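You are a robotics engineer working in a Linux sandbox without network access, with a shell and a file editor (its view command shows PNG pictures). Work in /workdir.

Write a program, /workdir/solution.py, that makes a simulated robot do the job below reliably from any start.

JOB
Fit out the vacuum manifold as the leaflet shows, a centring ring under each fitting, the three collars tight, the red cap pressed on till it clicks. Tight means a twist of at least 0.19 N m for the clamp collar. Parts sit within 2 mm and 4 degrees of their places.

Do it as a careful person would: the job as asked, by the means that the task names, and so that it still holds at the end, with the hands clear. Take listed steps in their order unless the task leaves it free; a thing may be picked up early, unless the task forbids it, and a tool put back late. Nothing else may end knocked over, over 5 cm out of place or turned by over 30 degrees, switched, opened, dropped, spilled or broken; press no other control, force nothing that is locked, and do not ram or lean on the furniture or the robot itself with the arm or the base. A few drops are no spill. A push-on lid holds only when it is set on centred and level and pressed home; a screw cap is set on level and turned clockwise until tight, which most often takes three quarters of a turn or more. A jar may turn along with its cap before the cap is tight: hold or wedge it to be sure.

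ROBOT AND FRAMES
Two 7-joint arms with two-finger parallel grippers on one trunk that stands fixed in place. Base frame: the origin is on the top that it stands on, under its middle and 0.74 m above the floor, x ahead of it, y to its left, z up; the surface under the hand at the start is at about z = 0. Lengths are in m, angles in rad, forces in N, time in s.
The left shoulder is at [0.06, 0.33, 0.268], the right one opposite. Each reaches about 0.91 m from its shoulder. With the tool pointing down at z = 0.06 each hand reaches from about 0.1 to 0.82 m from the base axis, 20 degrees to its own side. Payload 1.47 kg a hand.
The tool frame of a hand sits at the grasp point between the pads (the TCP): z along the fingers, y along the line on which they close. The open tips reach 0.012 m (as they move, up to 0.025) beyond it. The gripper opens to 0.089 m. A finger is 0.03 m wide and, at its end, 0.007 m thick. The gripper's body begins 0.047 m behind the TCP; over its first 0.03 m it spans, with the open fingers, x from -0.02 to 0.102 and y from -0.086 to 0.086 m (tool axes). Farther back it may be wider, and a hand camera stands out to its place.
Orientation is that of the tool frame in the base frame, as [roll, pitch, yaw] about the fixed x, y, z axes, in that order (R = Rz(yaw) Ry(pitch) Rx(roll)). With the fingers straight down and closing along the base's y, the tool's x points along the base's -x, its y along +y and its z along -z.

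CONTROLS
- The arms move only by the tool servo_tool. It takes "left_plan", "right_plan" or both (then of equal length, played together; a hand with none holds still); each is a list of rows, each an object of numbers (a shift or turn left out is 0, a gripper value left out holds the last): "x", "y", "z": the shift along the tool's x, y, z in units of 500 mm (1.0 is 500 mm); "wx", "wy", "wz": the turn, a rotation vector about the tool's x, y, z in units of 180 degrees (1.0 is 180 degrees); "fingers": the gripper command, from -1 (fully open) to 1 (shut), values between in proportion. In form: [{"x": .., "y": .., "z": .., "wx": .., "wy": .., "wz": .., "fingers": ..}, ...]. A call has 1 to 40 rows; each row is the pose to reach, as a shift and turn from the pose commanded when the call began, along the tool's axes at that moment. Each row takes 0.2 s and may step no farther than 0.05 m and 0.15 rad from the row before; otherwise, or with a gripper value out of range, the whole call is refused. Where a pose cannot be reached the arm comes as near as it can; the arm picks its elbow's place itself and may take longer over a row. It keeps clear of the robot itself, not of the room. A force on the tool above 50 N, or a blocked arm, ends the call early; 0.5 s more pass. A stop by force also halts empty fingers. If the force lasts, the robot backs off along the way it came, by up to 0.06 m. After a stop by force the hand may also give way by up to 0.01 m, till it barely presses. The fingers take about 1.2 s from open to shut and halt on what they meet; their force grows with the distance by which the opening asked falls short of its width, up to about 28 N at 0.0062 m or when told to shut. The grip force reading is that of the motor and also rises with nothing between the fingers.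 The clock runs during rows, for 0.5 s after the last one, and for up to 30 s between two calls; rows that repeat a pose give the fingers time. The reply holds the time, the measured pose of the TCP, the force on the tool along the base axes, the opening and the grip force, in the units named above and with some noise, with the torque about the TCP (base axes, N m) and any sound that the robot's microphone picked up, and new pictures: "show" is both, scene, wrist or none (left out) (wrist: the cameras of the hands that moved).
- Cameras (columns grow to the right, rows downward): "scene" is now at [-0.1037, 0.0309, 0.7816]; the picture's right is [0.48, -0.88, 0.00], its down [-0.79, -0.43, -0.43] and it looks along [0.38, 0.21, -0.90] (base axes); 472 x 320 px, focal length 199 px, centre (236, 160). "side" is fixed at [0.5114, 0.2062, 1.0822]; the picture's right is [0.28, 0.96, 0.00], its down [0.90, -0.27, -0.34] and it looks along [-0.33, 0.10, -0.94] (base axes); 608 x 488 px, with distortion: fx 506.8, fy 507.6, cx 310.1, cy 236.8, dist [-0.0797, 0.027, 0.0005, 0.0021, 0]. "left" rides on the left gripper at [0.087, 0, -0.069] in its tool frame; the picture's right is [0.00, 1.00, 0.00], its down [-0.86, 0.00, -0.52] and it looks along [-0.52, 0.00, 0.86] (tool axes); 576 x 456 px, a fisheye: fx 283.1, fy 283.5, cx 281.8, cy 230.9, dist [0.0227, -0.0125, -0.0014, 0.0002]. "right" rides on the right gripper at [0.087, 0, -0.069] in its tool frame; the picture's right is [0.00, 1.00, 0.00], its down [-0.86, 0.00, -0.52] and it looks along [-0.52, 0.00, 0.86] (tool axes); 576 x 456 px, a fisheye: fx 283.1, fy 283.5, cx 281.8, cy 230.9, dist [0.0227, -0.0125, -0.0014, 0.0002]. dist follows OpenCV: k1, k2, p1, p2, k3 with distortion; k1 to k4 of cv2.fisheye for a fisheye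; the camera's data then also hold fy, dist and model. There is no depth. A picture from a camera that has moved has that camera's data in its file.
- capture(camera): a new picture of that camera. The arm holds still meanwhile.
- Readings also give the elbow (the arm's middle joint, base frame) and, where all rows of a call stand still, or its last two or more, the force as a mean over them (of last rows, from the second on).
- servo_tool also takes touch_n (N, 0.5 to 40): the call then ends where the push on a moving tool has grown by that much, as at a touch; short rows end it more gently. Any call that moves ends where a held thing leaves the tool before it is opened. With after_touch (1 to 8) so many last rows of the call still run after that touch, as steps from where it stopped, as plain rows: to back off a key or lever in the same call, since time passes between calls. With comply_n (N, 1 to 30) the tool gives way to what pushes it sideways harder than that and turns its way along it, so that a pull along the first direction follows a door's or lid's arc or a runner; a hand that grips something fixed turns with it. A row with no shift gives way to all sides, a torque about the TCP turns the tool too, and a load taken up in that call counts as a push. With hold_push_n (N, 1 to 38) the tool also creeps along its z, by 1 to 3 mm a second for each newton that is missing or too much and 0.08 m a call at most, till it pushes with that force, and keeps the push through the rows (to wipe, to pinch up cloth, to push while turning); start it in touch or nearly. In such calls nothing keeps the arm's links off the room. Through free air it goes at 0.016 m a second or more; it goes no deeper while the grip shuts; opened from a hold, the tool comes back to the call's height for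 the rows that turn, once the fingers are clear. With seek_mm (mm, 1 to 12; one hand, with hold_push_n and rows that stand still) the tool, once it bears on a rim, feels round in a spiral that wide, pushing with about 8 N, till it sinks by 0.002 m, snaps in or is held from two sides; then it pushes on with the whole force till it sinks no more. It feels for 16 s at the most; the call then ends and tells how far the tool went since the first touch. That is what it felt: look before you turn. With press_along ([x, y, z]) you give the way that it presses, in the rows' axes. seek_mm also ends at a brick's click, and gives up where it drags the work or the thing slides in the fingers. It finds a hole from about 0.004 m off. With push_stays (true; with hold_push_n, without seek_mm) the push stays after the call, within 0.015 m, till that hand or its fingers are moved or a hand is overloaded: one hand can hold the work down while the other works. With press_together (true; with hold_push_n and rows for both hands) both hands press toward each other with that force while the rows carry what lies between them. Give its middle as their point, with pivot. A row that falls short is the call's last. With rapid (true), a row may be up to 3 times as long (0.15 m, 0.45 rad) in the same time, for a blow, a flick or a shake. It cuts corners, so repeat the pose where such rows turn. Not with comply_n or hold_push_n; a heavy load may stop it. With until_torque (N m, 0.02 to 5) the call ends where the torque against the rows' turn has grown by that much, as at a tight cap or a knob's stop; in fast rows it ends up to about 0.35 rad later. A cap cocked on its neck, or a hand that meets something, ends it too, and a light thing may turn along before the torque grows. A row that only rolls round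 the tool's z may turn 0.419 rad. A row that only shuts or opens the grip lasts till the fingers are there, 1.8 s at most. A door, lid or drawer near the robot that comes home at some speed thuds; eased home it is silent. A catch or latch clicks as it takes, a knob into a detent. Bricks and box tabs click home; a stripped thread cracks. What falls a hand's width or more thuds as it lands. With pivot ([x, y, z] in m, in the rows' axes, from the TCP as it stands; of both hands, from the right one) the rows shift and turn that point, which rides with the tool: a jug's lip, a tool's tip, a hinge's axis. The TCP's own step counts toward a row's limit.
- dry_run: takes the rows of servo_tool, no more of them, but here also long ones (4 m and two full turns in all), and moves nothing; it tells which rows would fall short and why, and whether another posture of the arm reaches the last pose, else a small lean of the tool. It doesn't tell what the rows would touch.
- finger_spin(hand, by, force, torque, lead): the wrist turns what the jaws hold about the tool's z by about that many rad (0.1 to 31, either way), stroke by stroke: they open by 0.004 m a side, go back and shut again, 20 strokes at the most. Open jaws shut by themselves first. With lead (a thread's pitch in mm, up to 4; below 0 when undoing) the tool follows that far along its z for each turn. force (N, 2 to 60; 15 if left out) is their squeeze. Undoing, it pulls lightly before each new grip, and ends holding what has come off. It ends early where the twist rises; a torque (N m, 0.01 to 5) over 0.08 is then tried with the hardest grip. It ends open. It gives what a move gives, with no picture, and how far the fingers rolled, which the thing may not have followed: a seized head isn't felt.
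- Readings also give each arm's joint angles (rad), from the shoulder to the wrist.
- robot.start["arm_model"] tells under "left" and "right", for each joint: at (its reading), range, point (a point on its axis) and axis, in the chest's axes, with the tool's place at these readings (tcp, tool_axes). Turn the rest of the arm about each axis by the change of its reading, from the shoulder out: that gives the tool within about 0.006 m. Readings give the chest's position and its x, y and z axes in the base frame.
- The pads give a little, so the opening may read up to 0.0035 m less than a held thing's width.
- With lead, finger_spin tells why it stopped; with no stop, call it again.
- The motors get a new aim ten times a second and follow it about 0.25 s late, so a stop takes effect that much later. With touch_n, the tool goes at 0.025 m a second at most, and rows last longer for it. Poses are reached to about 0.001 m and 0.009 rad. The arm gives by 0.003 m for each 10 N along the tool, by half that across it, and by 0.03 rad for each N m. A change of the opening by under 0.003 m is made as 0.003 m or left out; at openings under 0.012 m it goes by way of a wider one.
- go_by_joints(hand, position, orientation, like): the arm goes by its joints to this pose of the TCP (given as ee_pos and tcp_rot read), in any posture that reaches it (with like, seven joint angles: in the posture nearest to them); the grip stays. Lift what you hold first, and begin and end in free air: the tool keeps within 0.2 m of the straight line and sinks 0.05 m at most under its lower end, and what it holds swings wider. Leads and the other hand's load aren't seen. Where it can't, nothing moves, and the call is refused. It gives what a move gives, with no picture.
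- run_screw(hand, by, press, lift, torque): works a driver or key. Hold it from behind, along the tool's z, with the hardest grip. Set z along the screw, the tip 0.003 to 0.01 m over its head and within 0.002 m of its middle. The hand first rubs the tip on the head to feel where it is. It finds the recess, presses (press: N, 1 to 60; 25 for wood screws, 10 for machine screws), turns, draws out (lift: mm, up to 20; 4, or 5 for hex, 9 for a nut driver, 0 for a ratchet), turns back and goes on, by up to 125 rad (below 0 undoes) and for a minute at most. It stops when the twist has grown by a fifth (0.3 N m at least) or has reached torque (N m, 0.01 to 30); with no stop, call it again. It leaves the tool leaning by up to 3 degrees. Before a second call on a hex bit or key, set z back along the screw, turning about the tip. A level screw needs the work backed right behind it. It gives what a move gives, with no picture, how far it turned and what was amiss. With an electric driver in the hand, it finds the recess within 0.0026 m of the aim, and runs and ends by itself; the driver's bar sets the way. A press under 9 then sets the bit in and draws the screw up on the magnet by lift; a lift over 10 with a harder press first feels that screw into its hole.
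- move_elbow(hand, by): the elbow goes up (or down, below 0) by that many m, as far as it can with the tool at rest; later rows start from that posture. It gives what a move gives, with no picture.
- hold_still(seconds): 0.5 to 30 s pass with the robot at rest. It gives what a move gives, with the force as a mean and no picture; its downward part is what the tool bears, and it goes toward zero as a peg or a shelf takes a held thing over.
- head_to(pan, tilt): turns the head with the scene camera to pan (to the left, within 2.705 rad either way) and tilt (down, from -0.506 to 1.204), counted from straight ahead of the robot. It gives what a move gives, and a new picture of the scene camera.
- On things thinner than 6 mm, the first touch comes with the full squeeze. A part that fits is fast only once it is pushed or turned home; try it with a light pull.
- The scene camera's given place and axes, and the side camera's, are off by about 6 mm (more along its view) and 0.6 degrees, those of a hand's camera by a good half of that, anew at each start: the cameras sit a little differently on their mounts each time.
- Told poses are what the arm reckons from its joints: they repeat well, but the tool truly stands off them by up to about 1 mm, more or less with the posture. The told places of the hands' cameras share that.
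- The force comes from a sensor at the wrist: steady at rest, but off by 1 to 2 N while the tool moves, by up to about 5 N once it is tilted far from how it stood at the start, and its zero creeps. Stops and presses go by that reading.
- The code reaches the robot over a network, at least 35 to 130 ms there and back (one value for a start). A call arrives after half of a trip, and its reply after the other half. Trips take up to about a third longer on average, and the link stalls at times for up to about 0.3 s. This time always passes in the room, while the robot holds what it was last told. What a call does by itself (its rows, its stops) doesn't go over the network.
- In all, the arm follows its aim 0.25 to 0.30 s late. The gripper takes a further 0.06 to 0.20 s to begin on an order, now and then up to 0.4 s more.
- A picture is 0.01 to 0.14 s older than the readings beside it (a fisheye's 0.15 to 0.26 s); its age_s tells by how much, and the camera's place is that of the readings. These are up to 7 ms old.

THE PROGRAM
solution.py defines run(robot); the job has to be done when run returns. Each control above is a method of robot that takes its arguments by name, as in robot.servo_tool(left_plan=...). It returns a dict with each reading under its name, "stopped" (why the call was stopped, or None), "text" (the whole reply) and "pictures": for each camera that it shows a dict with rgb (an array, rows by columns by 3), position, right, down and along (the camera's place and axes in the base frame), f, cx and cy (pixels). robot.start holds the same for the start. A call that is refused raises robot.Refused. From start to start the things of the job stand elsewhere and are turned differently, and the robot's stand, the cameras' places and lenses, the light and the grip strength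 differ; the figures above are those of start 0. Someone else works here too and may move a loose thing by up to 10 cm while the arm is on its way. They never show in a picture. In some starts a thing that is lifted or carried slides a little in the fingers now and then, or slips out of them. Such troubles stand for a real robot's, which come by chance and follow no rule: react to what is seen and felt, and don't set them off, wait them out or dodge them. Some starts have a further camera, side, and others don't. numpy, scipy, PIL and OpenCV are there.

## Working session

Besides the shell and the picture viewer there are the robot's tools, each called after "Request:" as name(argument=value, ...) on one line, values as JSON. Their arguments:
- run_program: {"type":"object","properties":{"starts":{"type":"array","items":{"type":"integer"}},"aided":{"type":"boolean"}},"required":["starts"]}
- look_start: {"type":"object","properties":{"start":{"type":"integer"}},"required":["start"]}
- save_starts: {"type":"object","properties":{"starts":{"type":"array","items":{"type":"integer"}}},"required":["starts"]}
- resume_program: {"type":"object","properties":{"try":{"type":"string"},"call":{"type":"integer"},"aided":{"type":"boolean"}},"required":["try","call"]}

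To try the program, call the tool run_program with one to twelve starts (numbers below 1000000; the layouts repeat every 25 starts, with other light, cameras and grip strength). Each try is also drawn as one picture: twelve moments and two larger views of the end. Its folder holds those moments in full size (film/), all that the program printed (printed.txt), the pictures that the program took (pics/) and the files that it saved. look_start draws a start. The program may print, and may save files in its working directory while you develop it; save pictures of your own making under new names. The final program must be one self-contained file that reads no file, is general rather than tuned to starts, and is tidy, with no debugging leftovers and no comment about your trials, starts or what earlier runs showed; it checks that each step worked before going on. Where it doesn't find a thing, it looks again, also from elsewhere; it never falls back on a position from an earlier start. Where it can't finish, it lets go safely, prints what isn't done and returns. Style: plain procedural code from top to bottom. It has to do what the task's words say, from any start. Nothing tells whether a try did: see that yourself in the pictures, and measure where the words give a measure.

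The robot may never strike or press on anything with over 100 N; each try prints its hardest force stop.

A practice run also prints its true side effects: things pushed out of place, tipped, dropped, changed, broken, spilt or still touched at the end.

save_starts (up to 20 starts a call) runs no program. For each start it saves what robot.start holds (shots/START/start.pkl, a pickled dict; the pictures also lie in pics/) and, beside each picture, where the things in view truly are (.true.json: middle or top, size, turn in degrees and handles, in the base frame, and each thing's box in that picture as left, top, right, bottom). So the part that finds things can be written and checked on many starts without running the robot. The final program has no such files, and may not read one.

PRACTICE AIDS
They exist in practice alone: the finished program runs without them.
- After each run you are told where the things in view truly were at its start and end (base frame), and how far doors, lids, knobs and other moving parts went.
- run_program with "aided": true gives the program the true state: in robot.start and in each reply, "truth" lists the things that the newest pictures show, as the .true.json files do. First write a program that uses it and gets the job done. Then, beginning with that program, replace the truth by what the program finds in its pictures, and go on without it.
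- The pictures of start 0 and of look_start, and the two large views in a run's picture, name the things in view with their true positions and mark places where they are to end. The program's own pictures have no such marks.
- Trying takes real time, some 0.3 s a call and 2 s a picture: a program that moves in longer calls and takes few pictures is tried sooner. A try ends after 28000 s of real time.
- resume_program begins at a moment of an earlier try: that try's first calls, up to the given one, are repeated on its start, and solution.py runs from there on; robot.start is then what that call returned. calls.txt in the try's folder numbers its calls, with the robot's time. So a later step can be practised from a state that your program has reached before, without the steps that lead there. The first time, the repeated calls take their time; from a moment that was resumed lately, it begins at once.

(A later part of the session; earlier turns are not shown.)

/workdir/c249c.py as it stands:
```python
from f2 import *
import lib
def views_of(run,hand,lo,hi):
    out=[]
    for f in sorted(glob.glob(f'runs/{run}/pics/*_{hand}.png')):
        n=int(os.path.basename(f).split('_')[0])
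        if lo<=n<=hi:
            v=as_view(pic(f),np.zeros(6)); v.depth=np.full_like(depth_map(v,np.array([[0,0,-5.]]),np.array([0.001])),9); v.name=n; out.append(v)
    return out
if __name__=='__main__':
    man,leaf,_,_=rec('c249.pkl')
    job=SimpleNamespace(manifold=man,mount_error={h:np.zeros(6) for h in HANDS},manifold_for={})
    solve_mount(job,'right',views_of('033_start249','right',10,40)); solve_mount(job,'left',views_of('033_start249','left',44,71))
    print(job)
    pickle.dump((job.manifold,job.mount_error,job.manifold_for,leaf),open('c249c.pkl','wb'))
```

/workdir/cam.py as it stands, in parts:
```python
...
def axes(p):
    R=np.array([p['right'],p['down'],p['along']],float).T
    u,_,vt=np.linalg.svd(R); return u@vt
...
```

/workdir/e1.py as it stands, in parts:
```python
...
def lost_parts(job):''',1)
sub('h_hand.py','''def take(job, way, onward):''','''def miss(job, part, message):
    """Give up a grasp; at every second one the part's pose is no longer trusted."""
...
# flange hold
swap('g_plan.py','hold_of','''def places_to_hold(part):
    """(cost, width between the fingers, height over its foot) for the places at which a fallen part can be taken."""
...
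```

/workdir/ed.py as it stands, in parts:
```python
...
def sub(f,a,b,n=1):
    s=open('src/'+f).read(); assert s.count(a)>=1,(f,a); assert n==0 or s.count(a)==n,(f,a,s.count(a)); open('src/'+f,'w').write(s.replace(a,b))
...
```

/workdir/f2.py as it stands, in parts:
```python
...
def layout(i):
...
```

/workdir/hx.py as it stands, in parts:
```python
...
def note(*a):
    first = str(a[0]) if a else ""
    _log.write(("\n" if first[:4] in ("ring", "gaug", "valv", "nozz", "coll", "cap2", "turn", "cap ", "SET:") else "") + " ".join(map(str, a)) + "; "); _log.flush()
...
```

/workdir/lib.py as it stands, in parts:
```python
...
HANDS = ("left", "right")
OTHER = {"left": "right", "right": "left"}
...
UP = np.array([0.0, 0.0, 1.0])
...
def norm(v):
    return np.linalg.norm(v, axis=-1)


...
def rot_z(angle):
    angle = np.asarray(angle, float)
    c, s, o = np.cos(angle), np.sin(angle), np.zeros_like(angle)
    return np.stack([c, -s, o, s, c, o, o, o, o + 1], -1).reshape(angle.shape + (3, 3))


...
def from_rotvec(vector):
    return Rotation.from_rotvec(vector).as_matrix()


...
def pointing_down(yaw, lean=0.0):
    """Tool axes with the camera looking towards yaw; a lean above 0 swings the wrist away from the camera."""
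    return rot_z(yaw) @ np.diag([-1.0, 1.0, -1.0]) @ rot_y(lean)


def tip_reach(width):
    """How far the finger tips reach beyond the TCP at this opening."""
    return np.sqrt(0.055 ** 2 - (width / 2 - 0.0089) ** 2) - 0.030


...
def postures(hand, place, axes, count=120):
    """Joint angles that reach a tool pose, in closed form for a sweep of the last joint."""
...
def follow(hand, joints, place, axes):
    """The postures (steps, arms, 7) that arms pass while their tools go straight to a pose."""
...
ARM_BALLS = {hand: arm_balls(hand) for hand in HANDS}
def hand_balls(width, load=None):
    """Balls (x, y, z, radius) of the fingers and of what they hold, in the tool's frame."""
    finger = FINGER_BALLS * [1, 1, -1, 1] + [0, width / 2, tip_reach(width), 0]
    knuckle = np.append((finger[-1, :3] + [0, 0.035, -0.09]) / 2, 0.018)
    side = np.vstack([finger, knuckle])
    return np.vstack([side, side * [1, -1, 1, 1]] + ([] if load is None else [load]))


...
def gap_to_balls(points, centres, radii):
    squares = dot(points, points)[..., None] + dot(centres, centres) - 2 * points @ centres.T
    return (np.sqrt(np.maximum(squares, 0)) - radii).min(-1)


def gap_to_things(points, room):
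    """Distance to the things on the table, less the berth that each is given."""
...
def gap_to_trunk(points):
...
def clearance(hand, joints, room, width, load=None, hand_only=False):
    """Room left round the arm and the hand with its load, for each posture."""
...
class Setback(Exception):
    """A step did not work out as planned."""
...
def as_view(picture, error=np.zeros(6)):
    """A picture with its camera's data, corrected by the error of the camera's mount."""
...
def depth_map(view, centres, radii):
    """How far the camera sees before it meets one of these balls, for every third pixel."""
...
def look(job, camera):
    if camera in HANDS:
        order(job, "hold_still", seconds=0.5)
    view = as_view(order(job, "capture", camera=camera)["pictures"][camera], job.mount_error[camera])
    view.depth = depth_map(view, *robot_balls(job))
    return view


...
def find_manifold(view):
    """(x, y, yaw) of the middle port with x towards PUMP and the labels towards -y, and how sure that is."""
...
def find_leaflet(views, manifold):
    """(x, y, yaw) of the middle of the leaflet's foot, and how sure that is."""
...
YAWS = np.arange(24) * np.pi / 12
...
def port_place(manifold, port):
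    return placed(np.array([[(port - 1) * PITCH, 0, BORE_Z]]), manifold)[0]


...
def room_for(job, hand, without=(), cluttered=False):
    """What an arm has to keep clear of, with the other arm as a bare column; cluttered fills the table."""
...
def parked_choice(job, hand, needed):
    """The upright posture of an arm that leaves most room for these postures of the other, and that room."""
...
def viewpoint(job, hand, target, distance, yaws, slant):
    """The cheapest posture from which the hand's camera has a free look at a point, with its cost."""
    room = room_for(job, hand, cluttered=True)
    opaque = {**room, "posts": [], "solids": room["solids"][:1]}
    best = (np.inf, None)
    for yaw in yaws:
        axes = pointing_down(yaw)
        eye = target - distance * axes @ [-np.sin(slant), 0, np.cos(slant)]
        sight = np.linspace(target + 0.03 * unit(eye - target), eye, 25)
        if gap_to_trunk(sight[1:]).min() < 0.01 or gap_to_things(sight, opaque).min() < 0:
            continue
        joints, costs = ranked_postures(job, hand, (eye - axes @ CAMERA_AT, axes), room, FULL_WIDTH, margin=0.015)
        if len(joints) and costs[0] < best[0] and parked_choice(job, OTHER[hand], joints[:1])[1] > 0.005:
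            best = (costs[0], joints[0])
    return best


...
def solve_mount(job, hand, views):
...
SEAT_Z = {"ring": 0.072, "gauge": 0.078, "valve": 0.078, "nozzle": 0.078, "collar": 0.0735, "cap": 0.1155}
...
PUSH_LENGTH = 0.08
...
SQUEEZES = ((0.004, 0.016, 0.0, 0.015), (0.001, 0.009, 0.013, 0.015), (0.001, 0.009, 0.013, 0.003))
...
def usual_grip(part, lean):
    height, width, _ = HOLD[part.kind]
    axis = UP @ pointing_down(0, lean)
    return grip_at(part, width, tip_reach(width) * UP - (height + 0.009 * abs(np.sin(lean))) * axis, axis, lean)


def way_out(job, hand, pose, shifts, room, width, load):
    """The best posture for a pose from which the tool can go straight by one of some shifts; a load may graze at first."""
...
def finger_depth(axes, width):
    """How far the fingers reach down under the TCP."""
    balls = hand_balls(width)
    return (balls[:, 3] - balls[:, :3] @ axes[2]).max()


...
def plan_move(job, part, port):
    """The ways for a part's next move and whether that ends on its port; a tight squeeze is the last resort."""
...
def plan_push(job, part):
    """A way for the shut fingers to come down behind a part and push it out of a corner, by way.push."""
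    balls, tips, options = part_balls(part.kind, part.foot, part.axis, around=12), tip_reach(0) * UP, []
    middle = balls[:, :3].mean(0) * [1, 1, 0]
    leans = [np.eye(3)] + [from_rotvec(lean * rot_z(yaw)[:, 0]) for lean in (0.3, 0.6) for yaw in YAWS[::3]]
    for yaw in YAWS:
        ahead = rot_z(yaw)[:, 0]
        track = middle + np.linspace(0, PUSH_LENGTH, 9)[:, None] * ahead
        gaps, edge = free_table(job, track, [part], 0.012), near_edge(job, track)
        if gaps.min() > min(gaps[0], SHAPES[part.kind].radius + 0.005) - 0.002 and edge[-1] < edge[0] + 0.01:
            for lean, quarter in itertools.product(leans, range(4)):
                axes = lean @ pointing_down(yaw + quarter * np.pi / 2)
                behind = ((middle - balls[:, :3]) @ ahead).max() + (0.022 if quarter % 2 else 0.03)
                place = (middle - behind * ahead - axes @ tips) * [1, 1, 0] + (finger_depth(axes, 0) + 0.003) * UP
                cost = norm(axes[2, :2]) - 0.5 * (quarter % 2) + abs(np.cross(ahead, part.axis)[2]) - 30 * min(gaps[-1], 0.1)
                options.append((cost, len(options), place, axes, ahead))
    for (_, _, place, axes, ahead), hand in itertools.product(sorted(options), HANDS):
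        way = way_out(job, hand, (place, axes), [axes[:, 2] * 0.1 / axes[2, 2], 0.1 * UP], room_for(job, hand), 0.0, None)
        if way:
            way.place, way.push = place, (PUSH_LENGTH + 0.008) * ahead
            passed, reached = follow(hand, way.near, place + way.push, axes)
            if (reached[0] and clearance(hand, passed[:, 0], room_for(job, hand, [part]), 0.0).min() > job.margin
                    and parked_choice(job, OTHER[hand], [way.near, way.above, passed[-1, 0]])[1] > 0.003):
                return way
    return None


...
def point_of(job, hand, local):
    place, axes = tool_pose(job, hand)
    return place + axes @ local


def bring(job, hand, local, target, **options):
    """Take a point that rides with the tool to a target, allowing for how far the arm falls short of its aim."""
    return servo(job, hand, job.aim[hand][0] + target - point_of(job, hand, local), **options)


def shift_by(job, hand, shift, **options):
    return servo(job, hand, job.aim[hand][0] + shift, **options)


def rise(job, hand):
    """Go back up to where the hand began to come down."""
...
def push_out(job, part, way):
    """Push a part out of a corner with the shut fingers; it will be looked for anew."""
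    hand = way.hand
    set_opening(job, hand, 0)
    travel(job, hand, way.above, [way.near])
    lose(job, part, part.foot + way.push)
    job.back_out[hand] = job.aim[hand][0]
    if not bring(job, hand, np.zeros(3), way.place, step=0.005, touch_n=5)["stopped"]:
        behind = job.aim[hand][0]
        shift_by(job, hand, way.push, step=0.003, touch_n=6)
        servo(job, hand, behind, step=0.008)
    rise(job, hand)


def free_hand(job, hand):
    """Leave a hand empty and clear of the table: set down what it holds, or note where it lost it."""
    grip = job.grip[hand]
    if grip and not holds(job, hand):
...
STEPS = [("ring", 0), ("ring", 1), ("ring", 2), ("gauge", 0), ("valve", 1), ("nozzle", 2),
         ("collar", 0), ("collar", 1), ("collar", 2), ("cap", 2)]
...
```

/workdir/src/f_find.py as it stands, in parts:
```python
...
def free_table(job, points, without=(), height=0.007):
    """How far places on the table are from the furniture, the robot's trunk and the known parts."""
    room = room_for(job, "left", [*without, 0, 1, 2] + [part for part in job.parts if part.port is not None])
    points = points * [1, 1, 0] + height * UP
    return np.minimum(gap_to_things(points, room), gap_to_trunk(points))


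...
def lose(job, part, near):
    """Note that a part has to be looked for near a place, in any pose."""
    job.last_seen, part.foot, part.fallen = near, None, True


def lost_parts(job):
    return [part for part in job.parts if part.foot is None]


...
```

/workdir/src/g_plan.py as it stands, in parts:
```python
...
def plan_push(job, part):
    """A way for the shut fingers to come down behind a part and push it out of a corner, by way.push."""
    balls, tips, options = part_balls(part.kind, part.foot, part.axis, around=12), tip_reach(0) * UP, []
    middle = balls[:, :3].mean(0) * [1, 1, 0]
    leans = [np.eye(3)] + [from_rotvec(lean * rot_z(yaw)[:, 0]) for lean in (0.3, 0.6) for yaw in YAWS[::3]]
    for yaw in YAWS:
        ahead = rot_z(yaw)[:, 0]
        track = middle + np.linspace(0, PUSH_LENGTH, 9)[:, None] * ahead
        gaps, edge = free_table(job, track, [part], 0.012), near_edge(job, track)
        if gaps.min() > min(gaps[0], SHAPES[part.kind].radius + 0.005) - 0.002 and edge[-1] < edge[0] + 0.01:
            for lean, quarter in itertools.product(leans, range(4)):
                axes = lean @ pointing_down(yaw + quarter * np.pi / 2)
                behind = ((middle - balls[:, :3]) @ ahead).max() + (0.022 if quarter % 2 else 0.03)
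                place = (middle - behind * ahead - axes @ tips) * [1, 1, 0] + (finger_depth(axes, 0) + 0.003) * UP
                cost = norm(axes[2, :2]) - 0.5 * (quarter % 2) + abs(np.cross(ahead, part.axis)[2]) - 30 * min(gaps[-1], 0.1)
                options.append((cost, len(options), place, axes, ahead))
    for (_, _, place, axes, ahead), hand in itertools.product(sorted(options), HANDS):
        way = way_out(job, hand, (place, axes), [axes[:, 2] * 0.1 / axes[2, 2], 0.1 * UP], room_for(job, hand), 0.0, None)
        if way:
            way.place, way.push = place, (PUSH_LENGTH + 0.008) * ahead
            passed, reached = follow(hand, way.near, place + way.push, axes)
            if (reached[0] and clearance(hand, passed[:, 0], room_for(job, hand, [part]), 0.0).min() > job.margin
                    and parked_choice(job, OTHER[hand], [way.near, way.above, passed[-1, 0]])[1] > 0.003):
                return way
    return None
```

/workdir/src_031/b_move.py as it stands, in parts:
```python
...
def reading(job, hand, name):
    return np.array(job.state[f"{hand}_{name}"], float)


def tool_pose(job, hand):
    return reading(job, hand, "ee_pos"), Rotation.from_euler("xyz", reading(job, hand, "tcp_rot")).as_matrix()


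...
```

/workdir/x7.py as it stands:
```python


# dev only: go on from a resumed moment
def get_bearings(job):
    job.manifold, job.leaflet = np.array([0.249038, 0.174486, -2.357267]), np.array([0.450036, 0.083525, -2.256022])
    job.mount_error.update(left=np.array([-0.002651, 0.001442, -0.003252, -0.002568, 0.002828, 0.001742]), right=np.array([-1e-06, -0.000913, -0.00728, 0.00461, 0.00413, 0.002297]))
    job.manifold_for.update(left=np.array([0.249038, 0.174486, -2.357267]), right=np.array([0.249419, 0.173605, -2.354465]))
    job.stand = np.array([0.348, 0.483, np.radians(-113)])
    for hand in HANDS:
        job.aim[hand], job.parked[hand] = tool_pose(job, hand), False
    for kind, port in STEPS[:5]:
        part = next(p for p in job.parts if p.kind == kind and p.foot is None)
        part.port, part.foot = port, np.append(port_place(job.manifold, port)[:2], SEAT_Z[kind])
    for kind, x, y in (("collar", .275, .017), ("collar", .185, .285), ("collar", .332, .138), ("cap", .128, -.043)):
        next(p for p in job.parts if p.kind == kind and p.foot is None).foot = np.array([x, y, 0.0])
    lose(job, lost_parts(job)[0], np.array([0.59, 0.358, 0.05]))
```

View /workdir/m301.png

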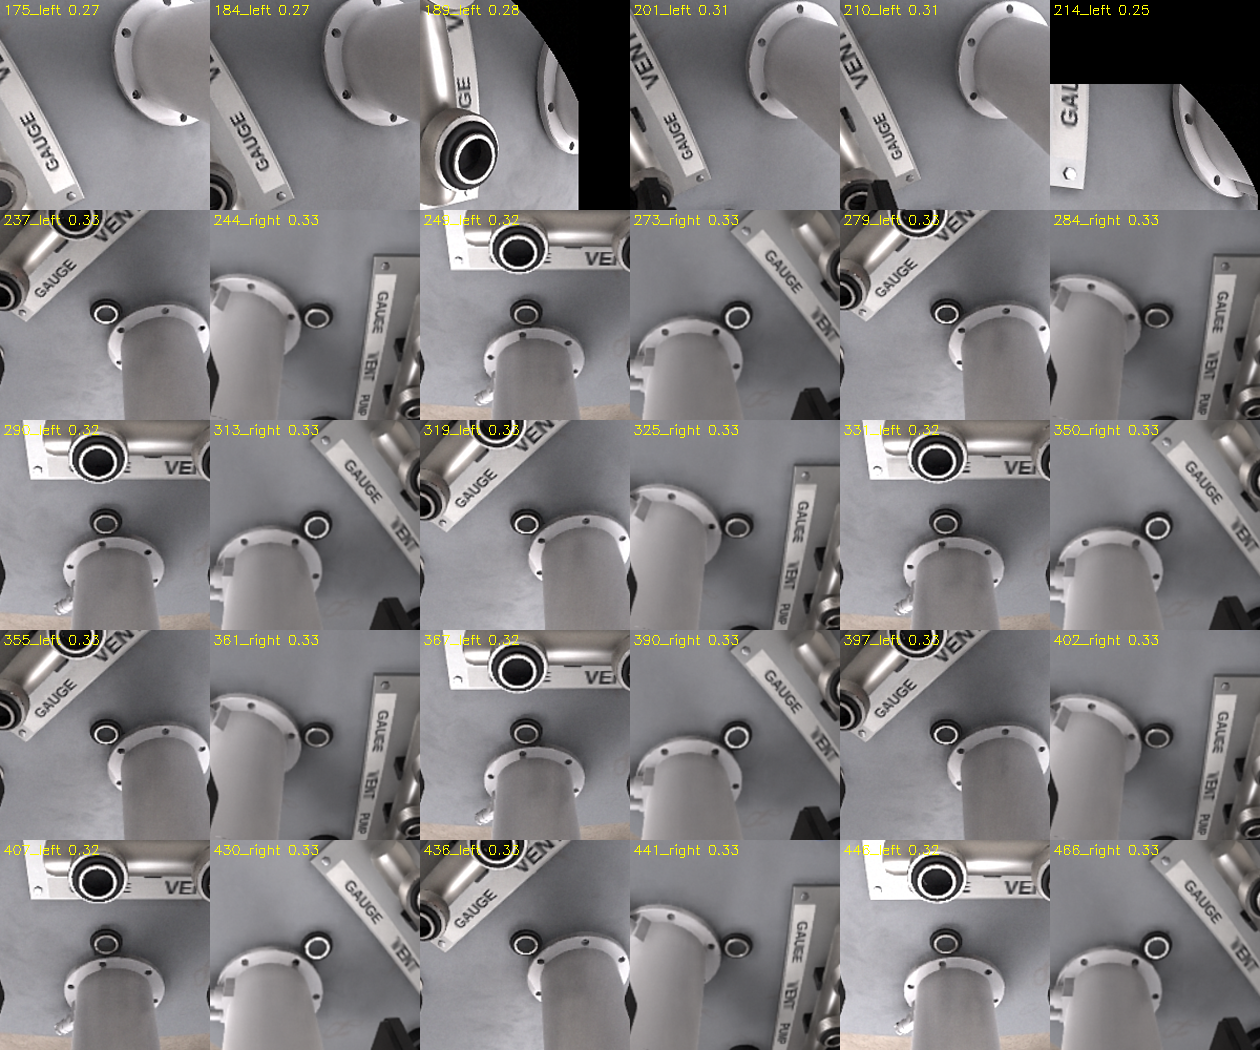

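```bash
cd /workdir && python3 build.py && cat > mkres.py <<'E'
from c249c import *
def make(R,first,second,stand,done,loose,lost,near,extra=''):
    sv=as_view(pic(sorted(glob.glob(f'runs/{R}/pics/*_scene.png'))[1]),np.zeros(6)); sv.depth=np.full_like(depth_map(sv,np.array([[0,0,-5.]]),np.array([0.001])),9)
    s,man=find_manifold(sv); _,leaf=find_leaflet([sv],man)
    job=SimpleNamespace(manifold=man,mount_error={h:np.zeros(6) for h in HANDS},manifold_for={})
    for h,a,b in (first,second): solve_mount(job,h,views_of(R,h,a,b))
    L=lambda a:f"np.array({np.round(a,6).tolist()})"
    me,mf=job.mount_error,job.manifold_for
    open('x7.py','w').write(f'''

# dev only: go on from a resumed moment
def get_bearings(job):
    job.manifold, job.leaflet = {L(job.manifold)}, {L(leaf)}
    job.mount_error.update(left={L(me['left'])}, right={L(me['right'])})
    job.manifold_for.update(left={L(mf['left'])}, right={L(mf['right'])})
    job.stand = {L(stand)}
    for hand in HANDS:
        job.aim[hand], job.parked[hand] = tool_pose(job, hand), False
    for kind, port in STEPS[:{done}]:
        part = next(p for p in job.parts if p.kind == kind and p.foot is None)
        part.port, part.foot = port, np.append(port_place(job.manifold, port)[:2], SEAT_Z[kind])
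    for kind, x, y in {loose}:
        next(p for p in job.parts if p.kind == kind and p.foot is None).foot = np.array([x, y, 0.0])
    lose(job, lost_parts(job)[0], {L(near)})
'''+extra)
    open('hx.py','w').write(open('hook.py').read()+open('x7.py').read())
PUSHLOG='''

_servo = servo
def servo(job, hand, *a, **k):
    r = _servo(job, hand, *a, **k)
    if any(f.name == "push_out" for f in __import__("traceback").extract_stack()):
        note("\\n  push", hand, "aim", 1000 * a[0], "at", 1000 * tool_pose(job, hand)[0], "tips", 1000 * point_of(job, hand, tip_reach(0) * UP), "F", reading(job, hand, "force"), r and r["stopped"])
    return r
_push_out = push_out
def push_out(job, part, way):
    note("way", way.hand, 1000 * part.foot, 1000 * way.place, 1000 * way.push, 10 * way.axes.T.ravel(), way.near)
    _push_out(job, part, way)
    look(job, way.hand)
    if STOP: raise SystemExit
'''
if __name__=='__main__':
    make('036_start301',('left',10,40),('right',44,70),[0.174,-0.073,np.radians(-11)],2,
     (("gauge",.038,-.112),("valve",.38,-.178),("nozzle",.091,.072),("collar",.533,-.366),("collar",.414,-.319),("collar",.289,-.428),("cap",.456,-.545)),'ring',[0.11,-0.266,0.05],PUSHLOG+'STOP = int(%s)\n'%sys.argv[1])
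E
python3 mkres.py 1 && sed -i 's/if STOP: raise SystemExit/if STOP: raise ValueError("dev stop")/' hx.py mkres.py && python3 build.py hx.py; sed -n '/^def servo(/,/^def go_by_joints/p' src/b_move.py;  sed -n '/^def tip_reach/,/^$/p' src/*.py
```

```text
def servo(job, hand, place, axes=None, step=0.02, turn_step=0.12, rest=0, **options):
    """Take the tool straight to a pose. Rows count from the pose last commanded, which job.aim tracks."""
    from_place, from_axes = job.aim[hand]
    axes = from_axes if axes is None else axes
    shift, turn = (place - from_place) @ from_axes, to_rotvec(from_axes.T @ axes)
    count = int(np.clip(np.ceil(max(norm(shift) / step, norm(turn) / turn_step)), 1, 40 - rest))
    shares = np.append(np.arange(1, count + 1) / count, np.ones(rest))
    rows = [dict(zip(("x", "y", "z", "wx", "wy", "wz"), (share * np.append(shift / 0.5, turn / np.pi)).tolist()))
            for share in shares]
    reply = order(job, "servo_tool", **{f"{hand}_plan": rows}, **options)
    job.aim[hand] = (np.array(place, float), axes)
    if reply["stopped"] and "on the row's line" in reply["stopped"]:
        way = unit(place - from_place)
        job.aim[hand] = (from_place + way * ((tool_pose(job, hand)[0] - from_place) @ way), axes)
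    elif reply["stopped"]:
        job.aim[hand] = tool_pose(job, hand)
    return reply


def set_opening(job, hand, width):
    """Open the fingers to a width, or shut them for 0, and return the width that they reach."""
    order(job, "servo_tool", **{f"{hand}_plan": [{"fingers": float(np.clip(1 - 2 * width / FULL_WIDTH, -1, 1))}]})
    job.opened_to[hand] = width or job.opened_to[hand]
    return float(reading(job, hand, "width"))


def go_by_joints(job, hand, start, goal):
def tip_reach(width):
    """How far the finger tips reach beyond the TCP at this opening."""
    return np.sqrt(0.055 ** 2 - (width / 2 - 0.0089) ** 2) - 0.030
```

Request:
resume_program(try="036_start301", call=196, aided=true)

```text
start 301: the program crashed; ended at 404 s after 37 calls; force stops 0; side effects: none; picture: runs/037_start301/film.png
truly, at the start (base frame, m): centring ring middle [0.105, -0.06, 0.021], turned -11.0 degrees; gauge head middle [0.038, -0.112, 0.035], turned 68.0 degrees; centring ring middle [0.174, -0.073, 0.021], turned -11.0 degrees; vent valve middle [0.38, -0.178, 0.028], turned -41.0 degrees; centring ring middle [0.243, -0.086, 0.021], turned -11.0 degrees; hose nozzle middle [0.091, 0.072, 0.027], turned 55.0 degrees; clamp collar middle [0.533, -0.366, 0.011], turned -134.0 degrees; clamp collar middle [0.414, -0.319, 0.011], turned 156.0 degrees; clamp collar middle [0.289, -0.428, 0.011], turned -149.0 degrees; dust cap middle [0.456, -0.545, 0.012], turned 48.0 degrees; leaflet middle [0.527, -0.029, 0.133], turned -57.0 degrees; ring stand middle [0.174, -0.073, 0.011], turned -11.0 degrees
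truly, at the end (base frame, m): centring ring middle [0.11, -0.266, 0.005], turned -95.0 degrees; gauge head middle [0.038, -0.112, 0.035], turned 68.0 degrees; centring ring middle [0.186, -0.181, 0.076], turned 2.0 degrees; vent valve middle [0.38, -0.178, 0.028], turned -41.0 degrees; centring ring middle [0.25, -0.245, 0.076], turned -27.0 degrees; hose nozzle middle [0.091, 0.072, 0.027], turned 55.0 degrees; clamp collar middle [0.533, -0.366, 0.011], turned -134.0 degrees; clamp collar middle [0.414, -0.319, 0.011], turned 156.0 degrees; clamp collar middle [0.289, -0.428, 0.011], turned -149.0 degrees; dust cap middle [0.456, -0.545, 0.012], turned 48.0 degrees; ring stand middle [0.174, -0.073, 0.011], turned -11.0 degrees; leaflet middle [0.527, -0.029, 0.133], turned -57.0 degrees
Traceback (most recent call last):
  File "solution.py", line 1927, in run
    work_through(job)
    ~~~~~~~~~~~~^^^^^
  File "solution.py", line 1905, in work_through
    move_on(job, kind, port)
    ~~~~~~~^^^^^^^^^^^^^^^^^
  File "solution.py", line 1735, in move_on
    return push_out(job, wanted[0], way)
  File "solution.py", line 2002, in push_out
    if STOP: raise ValueError("dev stop")
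             ^^^^^^^^^^^^^^^^^^^^^^^^^^^^
ValueError: dev stop
```

```bash
cd /workdir && cat runs/037_start301/log.txt
```

```text
v1 v2 v3 inspect 0.59/2 [ 108.6 -265.7   -0.5] [ 0.  0. 10.]; v4 witness 0.60; 0.59 -0.5; <<push>> True; way right [ 108.6 -265.7    0. ] [ 142.3 -289.2   27.9] [-62.2  62.2   0. ] [ 7.1 -7.1  0.  -6.8 -6.8  3.  -2.1 -2.1 -9.6] [ 2.4 -0.7 -1.5  2.9  2.3 -0.8 -0.5]; <<refused right [1.8, -0.7, -0.4, 1.7, 1.0, 0.8, -0.6] [0.12, 0.03, 0.83] it found no way there; nothing moved >>; <<refused right [1.8, -0.7, -0.4, 1.7, 1.0, 0.8, -0.6] [0.12, 0.03, 0.83] it found no way there; nothing moved >>; 
  push right aim [ 142.2 -288.4   27.4] at [ 154.4 -277.1   82.1] tips [ 149.3 -282.1   58.9] F [ 0.5 -0.1  0.2] None; 
  push right aim [  80.  -226.2   27.4] at [ 153.8 -276.4   82.1] tips [ 148.7 -281.4   58.9] F [0.3 0.  0.2] None; 
  push right aim [ 142.2 -288.4   27.4] at [ 216.2 -338.6   82.8] tips [ 211.1 -343.5   59.6] F [0.5 0.2 0.5] None; 
  push right aim [ 164.1 -267.3  127.9] at [ 238.  -317.5  183.6] tips [ 232.9 -322.5  160.4] F [0.4 0.1 0.1] None; 
  push right aim [ 164.1 -267.3  127.9] at [ 237.9 -317.6  183.4] tips [ 232.8 -322.6  160.2] F [ 0.2 -0.1 -0.1] None; v5 
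```

```bash
cd /workdir && sed -i 's/r and r\["stopped"\])/r and r["stopped"], [l[:400] for l in r["text"].splitlines() if not l.startswith(("left_", "right_", "chest", "head", "t:", "truth"))])/' hx.py mkres.py && python3 build.py hx.py; grep -h -B0 "met something" runs/034_start249/log.txt | cut -c1-300; grep -h -B1 "met something" runs/034_start249/log.txt | cut -c1-300;  sed -n '/^def order(/,/^def servo/p;/^def go_by_joints/,$p' src/b_move.py
```

```text
SET: the fingers met something on their way to the collar; 
collar1 r c1.1 l0.25>-0.25 ; v68 hover 0.49 [ 0.1 -0.   0. ]; 
SET: the fingers met something on their way to the collar; 
def order(job, control, **arguments):
    reply = getattr(job.robot, control)(**arguments)
    job.state.update(reply)
    job.let_slip |= "left the tool" in (reply.get("stopped") or "")
    return reply


def reading(job, hand, name):
    return np.array(job.state[f"{hand}_{name}"], float)


def tool_pose(job, hand):
    return reading(job, hand, "ee_pos"), Rotation.from_euler("xyz", reading(job, hand, "tcp_rot")).as_matrix()


def servo(job, hand, place, axes=None, step=0.02, turn_step=0.12, rest=0, **options):
def go_by_joints(job, hand, start, goal):
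    """One straight leg in joint space; halved where the tool would stray far, or where the robot refuses it."""
    track = frames(hand, np.linspace(start, goal, 21))[7][0]
    place, axes = frames(hand, goal)[7]
    reply = None
    if gap_to_capsule(track, track[0], track[-1], 0).max() < 0.12 and track[:, 2].min() > track[[0, -1], 2].min() - 0.03:
        try:
            reply = order(job, "go_by_joints", hand=hand, position=place.tolist(), like=goal.tolist(),
                          orientation=Rotation.from_matrix(axes).as_euler("xyz").tolist())
            job.aim[hand] = tool_pose(job, hand) if reply["stopped"] else (place, axes)
        except job.robot.Refused as why:
            note("<<refused", hand, goal.round(1).tolist(), place.round(2).tolist(), str(why)[:150], ">>")
            reply = servo(job, hand, place, axes) if norm(goal - start) < 0.3 else None
    if reply is None:
        go_by_joints(job, hand, start, (start + goal) / 2)
        go_by_joints(job, hand, (start + goal) / 2, goal)
    elif reply["stopped"]:
        raise Setback(f"the {hand} arm {reply['stopped']}")


def stand_up(job, hand):
    """Draw an arm up over its own base, where it hides little and is out of the other's way."""
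    place = job.aim[hand][0]
    servo(job, hand, np.append(place[:2], max(place[2], 0.40)), step=0.04)
    joints = reading(job, hand, "joint angles")
    go_by_joints(job, hand, joints, PARKED + joints * [1, 0, 0, 0, 0, 0, 0.5])
```

Request:
resume_program(try="036_start301", call=196)

```text
start 301: the program crashed; ended at 404 s after 37 calls; force stops 0; side effects: none; picture: runs/038_start301/film.png
truly, at the start (base frame, m): centring ring middle [0.105, -0.06, 0.021], turned -11.0 degrees; gauge head middle [0.038, -0.112, 0.035], turned 68.0 degrees; centring ring middle [0.174, -0.073, 0.021], turned -11.0 degrees; vent valve middle [0.38, -0.178, 0.028], turned -41.0 degrees; centring ring middle [0.243, -0.086, 0.021], turned -11.0 degrees; hose nozzle middle [0.091, 0.072, 0.027], turned 55.0 degrees; clamp collar middle [0.533, -0.366, 0.011], turned -134.0 degrees; clamp collar middle [0.414, -0.319, 0.011], turned 156.0 degrees; clamp collar middle [0.289, -0.428, 0.011], turned -149.0 degrees; dust cap middle [0.456, -0.545, 0.012], turned 48.0 degrees; leaflet middle [0.527, -0.029, 0.133], turned -57.0 degrees; ring stand middle [0.174, -0.073, 0.011], turned -11.0 degrees
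truly, at the end (base frame, m): centring ring middle [0.11, -0.266, 0.005], turned -95.0 degrees; gauge head middle [0.038, -0.112, 0.035], turned 68.0 degrees; centring ring middle [0.186, -0.181, 0.076], turned 2.0 degrees; vent valve middle [0.38, -0.178, 0.028], turned -41.0 degrees; centring ring middle [0.25, -0.245, 0.076], turned -27.0 degrees; hose nozzle middle [0.091, 0.072, 0.027], turned 55.0 degrees; clamp collar middle [0.533, -0.366, 0.011], turned -134.0 degrees; clamp collar middle [0.414, -0.319, 0.011], turned 156.0 degrees; clamp collar middle [0.289, -0.428, 0.011], turned -149.0 degrees; dust cap middle [0.456, -0.545, 0.012], turned 48.0 degrees; ring stand middle [0.174, -0.073, 0.011], turned -11.0 degrees; leaflet middle [0.527, -0.029, 0.133], turned -57.0 degrees
Traceback (most recent call last):
  File "solution.py", line 1927, in run
    work_through(job)
    ~~~~~~~~~~~~^^^^^
  File "solution.py", line 1905, in work_through
    move_on(job, kind, port)
    ~~~~~~~^^^^^^^^^^^^^^^^^
  File "solution.py", line 1735, in move_on
    return push_out(job, wanted[0], way)
  File "solution.py", line 2002, in push_out
    if STOP: raise ValueError("dev stop")
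             ^^^^^^^^^^^^^^^^^^^^^^^^^^^^
ValueError: dev stop
```

```bash
cd /workdir && cut -c1-900 runs/038_start301/log.txt
```

```text
v1 v2 v3 inspect 0.59/2 [ 108.8 -265.6   -0.7] [ 0.  0. 10.]; v4 witness 0.63; 0.60 -0.7; <<push>> True; way right [ 108.8 -266.1    0. ] [ 142.4 -289.6   27.9] [-62.2  62.2   0. ] [ 7.1 -7.1  0.  -6.8 -6.8  3.  -2.1 -2.1 -9.6] [ 2.4 -0.7 -1.5  2.9  2.3 -0.8 -0.5]; <<refused right [1.8, -0.7, -0.4, 1.7, 1.0, 0.8, -0.6] [0.11, 0.03, 0.83] it found no way there; nothing moved >>; <<refused right [1.8, -0.7, -0.4, 1.7, 1.0, 0.8, -0.6] [0.11, 0.03, 0.83] it found no way there; nothing moved >>; 
  push right aim [ 142.8 -288.6   27.6] at [ 154.5 -277.2   82.3] tips [ 149.4 -282.2   59.1] F [0.3 0.1 0.2] None ["right hand out of reach, approached as far as the arm can: row 11 (row 11: the arm would meet the robot's body; short by 0.007 m and 0.0 rad)", "right joints allow a turn about the tool's z of: [1.047, -2.967]"]; 
  push right aim [  80.6 -226.3   27.6] at [ 154.5 -277.1   82.3] tips [ 149.4 -282.1   59.1] F [ 0.3 -0.1  0.3] None ["right hand out of reach, approached as far as the arm can: row 2 (row 2: the arm would meet the robot's body; short by 0.006 m and 0.0 rad)", "right joints allow a turn about the tool's z of: [1.047, -2.967]"]; 
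  push right aim [ 142.8 -288.6   27.6] at [ 216.8 -339.1   82.2] tips [ 211.7 -344.1   59. ] F [ 0.2 -0.2  0.1] None ["right joints allow a turn about the tool's z of: [5.061, -2.443]"]; 
  push right aim [ 164.3 -267.8  127.9] at [ 237.5 -318.   182.7] tips [ 232.4 -323.   159.5] F [ 0.3 -0.1  0.3] None ["right joints allow a turn about the tool's z of: [4.887, -2.269]"]; 
  push right aim [ 164.3 -267.8  127.9] at [ 237.7 -318.4  182.8] tips [ 232.6 -323.4  159.6] F [0.3 0.1 0.2] None ["right joints allow a turn about the tool's z of: [4.887, -2.269]"]; v5 
```

```bash
cd /workdir && python3 - <<'E'
from ed import *
sub('b_move.py','''    elif reply["stopped"]:
        job.aim[hand] = tool_pose(job, hand)
    return reply''','''    elif reply["stopped"] or "out of reach" in reply["text"]:
        job.aim[hand] = tool_pose(job, hand)
    return reply''')
sub('g_plan.py','''    for (_, _, place, axes, ahead), hand in itertools.product(sorted(options), HANDS):
        way = way_out(job, hand, (place, axes), [axes[:, 2] * 0.1 / axes[2, 2], 0.1 * UP], room_for(job, hand), 0.0, None)
        if way:
            way.place, way.push = place, (PUSH_LENGTH + 0.008) * ahead
            passed, reached = follow(hand, way.near, place + way.push, axes)
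            if (reached[0] and clearance(hand, passed[:, 0], room_for(job, hand, [part]), 0.0).min() > job.margin
                    and parked_choice(job, OTHER[hand], [way.near, way.above, passed[-1, 0]])[1] > 0.003):
                return way
    return None
''','''    best = (np.inf, None)
    for (cost, _, place, axes, ahead), hand in itertools.product(sorted(options), HANDS):
        lifts = [axes[:, 2] * 0.1 / axes[2, 2], 0.1 * UP]
        way = cost + 1.5 < best[0] and way_out(job, hand, (place, axes), lifts, room_for(job, hand), 0.0, None)
        if way and cost + way.cost < best[0]:
            way.place, way.push = place, (PUSH_LENGTH + 0.008) * ahead
            passed, reached = follow(hand, way.near, place + way.push, axes)
            if (reached[0] and clearance(hand, passed[:, 0], room_for(job, hand, [part]), 0.0).min() > job.margin
                    and parked_choice(job, OTHER[hand], [way.near, way.above, passed[-1, 0]])[1] > 0.003):
                best = (cost + way.cost, way)
    return best[1]
''')
sub('h_hand.py','''    if not bring(job, hand, np.zeros(3), way.place, step=0.005, touch_n=5)["stopped"]:
        behind = job.aim[hand][0]
        shift_by(job, hand, way.push, step=0.003, touch_n=6)
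        servo(job, hand, behind, step=0.008)
    rise(job, hand)
''','''    bring(job, hand, np.zeros(3), way.place, step=0.005, touch_n=5)
    behind, pushed = job.aim[hand][0], 0.0
    if norm(tool_pose(job, hand)[0] - way.place) < 0.004:
        shift_by(job, hand, way.push, step=0.003, touch_n=6)
        pushed = norm(tool_pose(job, hand)[0] - way.place)
        servo(job, hand, behind, step=0.008)
    rise(job, hand)
    if pushed < PUSH_LENGTH / 2:
        raise Setback(f"the {part.kind} could not be pushed out of its corner")
''')
E
python3 build.py && cat > c301b.py <<'E'
from f2 import *
import lib
lib.note=lambda *a:None
job=layout(1)
for kind,port in STEPS[:2]:
    part=[p for p in job.parts if p.kind==kind and p.port is None][0]
    part.port=port;part.foot=np.append(port_place(job.manifold,port)[:2],SEAT_Z[kind])
n=[p for p in job.parts if p.kind=='ring' and p.port is None][0]; n.foot=np.array([0.1088,-0.266,0])
t=time.time();print(plan_move(job,n,2),time.time()-t)
for k in range(4):
    t=time.time();w=plan_push(job,n);print(round(time.time()-t),w.hand,round(w.cost,1),w.near.round(1),w.push,w.axes.T.round(2).ravel()); job.shunned.append(w.above)
E
python3 c301b.py
```

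```text
None 7.499503135681152
4 right 7.6 [ 2.   0.8 -1.6  2.9 -2.2 -0.8  0.1] [-0.0622  0.0622  0.    ] [-0.71  0.71 -0.    0.68  0.68 -0.3  -0.21 -0.21 -0.96]
4 right 7.7 [ 2.4 -0.7 -1.5  2.9  2.3 -0.8 -0.5] [-0.0622  0.0622  0.    ] [ 0.71 -0.71  0.   -0.68 -0.68  0.3  -0.21 -0.21 -0.96]
4 right 7.9 [ 2.4 -0.6 -1.6  2.9  2.3 -0.8  2.5] [-0.0622  0.0622  0.    ] [-0.71  0.71 -0.    0.68  0.68 -0.3  -0.21 -0.21 -0.96]
4 right 8.1 [ 1.9  0.5 -1.6  2.9 -2.5 -0.6 -2.6] [-0.0622  0.0622  0.    ] [ 0.71 -0.71  0.   -0.68 -0.68  0.3  -0.21 -0.21 -0.96]
```

```bash
cd /workdir && cat > c301c.py <<'E'
exec(open('c301b.py').read().split("t=time.time()")[0])
job.margin,job.slack,job.graze,job.berth=SQUEEZES[1]
room=room_for(job,'left',[n]); out=[]
for lean in np.arange(-0.9,0.95,0.1):
  g=usual_grip(n,lean)
  for off in (0,0.005,-0.005,0.008,-0.008):
    best=(-1,)
    for yaw in np.arange(48)*np.pi/24:
        axes=pointing_down(yaw,lean); place=n.foot-axes@(g.foot+[off,0,0])
        B=np.vstack([hand_balls(g.width+job.slack),ARM_BALLS['left'][ARM_BALLS['left'][:,0]==7][:,1:]]);c=place+B[:,:3]@axes.T
        gap=min((gap_to_things(c,room)-B[:,3]).min(),(gap_to_trunk(c)-B[:,3]-0.006).min(),(gap_to_balls(c,*room['other arm'])-B[:,3]-0.025).min())
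        if gap>-0.002:
            J=postures('left',place,axes,count=60)
            full=clearance('left',J,room,g.width+job.slack).max() if len(J) else -1
            best=max(best,(round(1000*full,1),round(1000*gap,1),round(np.degrees(yaw))))
    if len(best)>1: print(round(lean,1),off,best)
E
python3 c301c.py
```

```text
(no output)
```

```bash
cd /workdir && cat > c301d.py <<'E'
exec(open('c301b.py').read().split("t=time.time()")[0])
job.margin,job.slack,job.graze,job.berth=SQUEEZES[1]
room=room_for(job,'left',[n]); print(job.manifold, (n.foot-job.manifold*[1,1,0])@rot_z(job.manifold[2]))
def gaps(place,axes,width):
    B=np.vstack([hand_balls(width),ARM_BALLS['left'][ARM_BALLS['left'][:,0]==7][:,1:]]);c=place+B[:,:3]@axes.T
    return np.array([(gap_to_things(c,room)-B[:,3]).min(),(gap_to_trunk(c)-B[:,3]-0.006).min(),(gap_to_balls(c,*room['other arm'])-B[:,3]-0.025).min()])
for lean in np.arange(-0.9,0.95,0.15):
  g=usual_grip(n,lean); best=(-1,)
  for off in (0,0.008,-0.008):
    for yaw in np.arange(48)*np.pi/24:
        axes=pointing_down(yaw,lean); place=n.foot-axes@(g.foot+[off,0,0]); G=gaps(place,axes,g.width+job.slack)
        best=max(best,(round(1000*G.min(),1),(1000*G).round().tolist(),off,round(np.degrees(yaw))))
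  print('grasp',round(lean,2),best)
tips=tip_reach(0)*UP
for lean in (0.2,0.3,0.4,0.45,0.5,0.6):
  best=(-1,)
  for py in YAWS:
    ahead=rot_z(py)[:,0]; track=n.foot+np.linspace(0,PUSH_LENGTH,9)[:,None]*ahead; g=free_table(job,track,[n],0.012)
    if g.min()<min(g[0],0.0225)-0.002: continue
    for ly in YAWS:
      for q in range(4):
        axes=from_rotvec(lean*rot_z(ly)[:,0])@pointing_down(py+q*np.pi/2)
        place=(n.foot-(0.0175+(0.022 if q%2 else 0.03)-0.007)*ahead-axes@tips)*[1,1,0]+(finger_depth(axes,0)+0.003)*UP
        G=np.min([gaps(place+s*0.088*ahead,axes,0) for s in (0,0.5,1)],0)
        if G.min()>0:
            J=postures('left',place,axes,count=60); full=clearance('left',J,room,0.0).max() if len(J) else -1
            best=max(best,(round(1000*full,1),(1000*G).round().tolist(),round(np.degrees(py)),round(np.degrees(ly)),q))
  print('push',lean,best)
E
python3 c301d.py
```

```text
[ 0.2499 -0.2454 -0.778 ] [-0.0861 -0.1137  0.    ]
grasp -0.9 (-1,)
grasp -0.75 (-1,)
grasp -0.6 (-1,)
grasp -0.45 (-1,)
grasp -0.3 (-1,)
grasp -0.15 (-1,)
grasp 0.0 (-1,)
grasp 0.15 (-1,)
grasp 0.3 (-1,)
grasp 0.45 (-1,)
grasp 0.6 (-1,)
grasp 0.75 (-1,)
grasp 0.9 (-1,)
push 0.2 (-1,)
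push 0.3 (np.float64(7.0), [16.0, 2.0, 1.0], 150, 135, 2)
push 0.4 (np.float64(7.0), [11.0, 3.0, 6.0], 315, 105, 2)
push 0.45 (np.float64(7.0), [15.0, 3.0, 3.0], 315, 180, 2)
push 0.5 (np.float64(7.0), [10.0, 4.0, 6.0], 315, 180, 2)
push 0.6 (np.float64(7.0), [14.0, 0.0, 1.0], 330, 210, 2)
```

```bash
cd /workdir && python3 - <<'E'
from ed import *
sub('g_plan.py','for lean in (0.3, 0.6) for yaw in YAWS[::3]]','for lean in (0.3, 0.45, 0.6) for yaw in YAWS[::2]]')
E
python3 build.py && python3 c301b.py && python3 mkres.py 0 && python3 build.py hx.py
```

```text
None 9.245707035064697
2 left 1.0 [1.  0.9 0.4 1.3 0.1 1.  0.4] [-0.0622  0.0622  0.    ] [ 0.64 -0.71 -0.31 -0.64 -0.71  0.31 -0.43  0.   -0.9 ]
3 left 1.3 [ 1.5  0.9 -0.3  1.3  0.7  1.2  0.1] [-0.0622  0.0622  0.    ] [ 0.64 -0.71 -0.31 -0.64 -0.71  0.31 -0.43  0.   -0.9 ]
2 left 1.4 [ 0.6  1.3  1.1  1.3 -0.7  1.2  0.8] [-0.0622  0.0622  0.    ] [ 0.64 -0.71 -0.31 -0.64 -0.71  0.31 -0.43  0.   -0.9 ]
2 left 1.3 [ 0.9  1.   0.6  1.3 -0.1  1.  -2.6] [-0.0622  0.0622  0.    ] [-0.64  0.71  0.31  0.64  0.71 -0.31 -0.43  0.   -0.9 ]
```

Request:
resume_program(try="036_start301", call=196)

```text
start 301: the program ran to its end; ended at 1301 s after 365 calls; force stops 0; side effects: none; picture: runs/039_start301/film.png
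truly, at the start (base frame, m): centring ring middle [0.105, -0.06, 0.021], turned -11.0 degrees; gauge head middle [0.038, -0.112, 0.035], turned 68.0 degrees; centring ring middle [0.174, -0.073, 0.021], turned -11.0 degrees; vent valve middle [0.38, -0.178, 0.028], turned -41.0 degrees; centring ring middle [0.243, -0.086, 0.021], turned -11.0 degrees; hose nozzle middle [0.091, 0.072, 0.027], turned 55.0 degrees; clamp collar middle [0.533, -0.366, 0.011], turned -134.0 degrees; clamp collar middle [0.414, -0.319, 0.011], turned 156.0 degrees; clamp collar middle [0.289, -0.428, 0.011], turned -149.0 degrees; dust cap middle [0.456, -0.545, 0.012], turned 48.0 degrees; leaflet middle [0.527, -0.029, 0.133], turned -57.0 degrees; ring stand middle [0.174, -0.073, 0.011], turned -11.0 degrees
truly, at the end (base frame, m): centring ring middle [0.11, -0.266, 0.005], turned -95.0 degrees; gauge head middle [0.038, -0.112, 0.035], turned 68.0 degrees; centring ring middle [0.186, -0.181, 0.076], turned 2.0 degrees; vent valve middle [0.38, -0.178, 0.028], turned -41.0 degrees; centring ring middle [0.25, -0.245, 0.076], turned -27.0 degrees; hose nozzle middle [0.091, 0.072, 0.027], turned 55.0 degrees; clamp collar middle [0.533, -0.366, 0.011], turned -134.0 degrees; clamp collar middle [0.414, -0.319, 0.011], turned 156.0 degrees; clamp collar middle [0.289, -0.428, 0.011], turned -149.0 degrees; dust cap middle [0.456, -0.545, 0.012], turned 48.0 degrees
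Setback: the ring could not be pushed out of its corner.
Setback: the ring could not be pushed out of its corner.
Setback: the ring could not be pushed out of its corner.
Setback: the ring could not be pushed out of its corner.
Setback: the ring could not be pushed out of its corner.
Setback: the ring could not be pushed out of its corner.
Setback: the ring could not be pushed out of its corner.
Setback: the ring could not be pushed out of its corner.
Setback: the ring could not be pushed out of its corner.
Setback: the ring could not be pushed out of its corner.
Setback: the ring could not be pushed out of its corner.
Setback: the ring could not be pushed out of its corner.
Setback: the ring could not be pushed out of its corner.
Setback: the ring could not be pushed out of its corner.
Setback: the ring could not be pushed out of its corner.
Setback: the ring could not be pushed out of its corner.
Giving up: too many tries with the ring.
Not done: ring on PUMP, gauge on GAUGE, valve on VENT, nozzle on PUMP, collar on GAUGE, collar on VENT, collar on PUMP, cap on PUMP.
```

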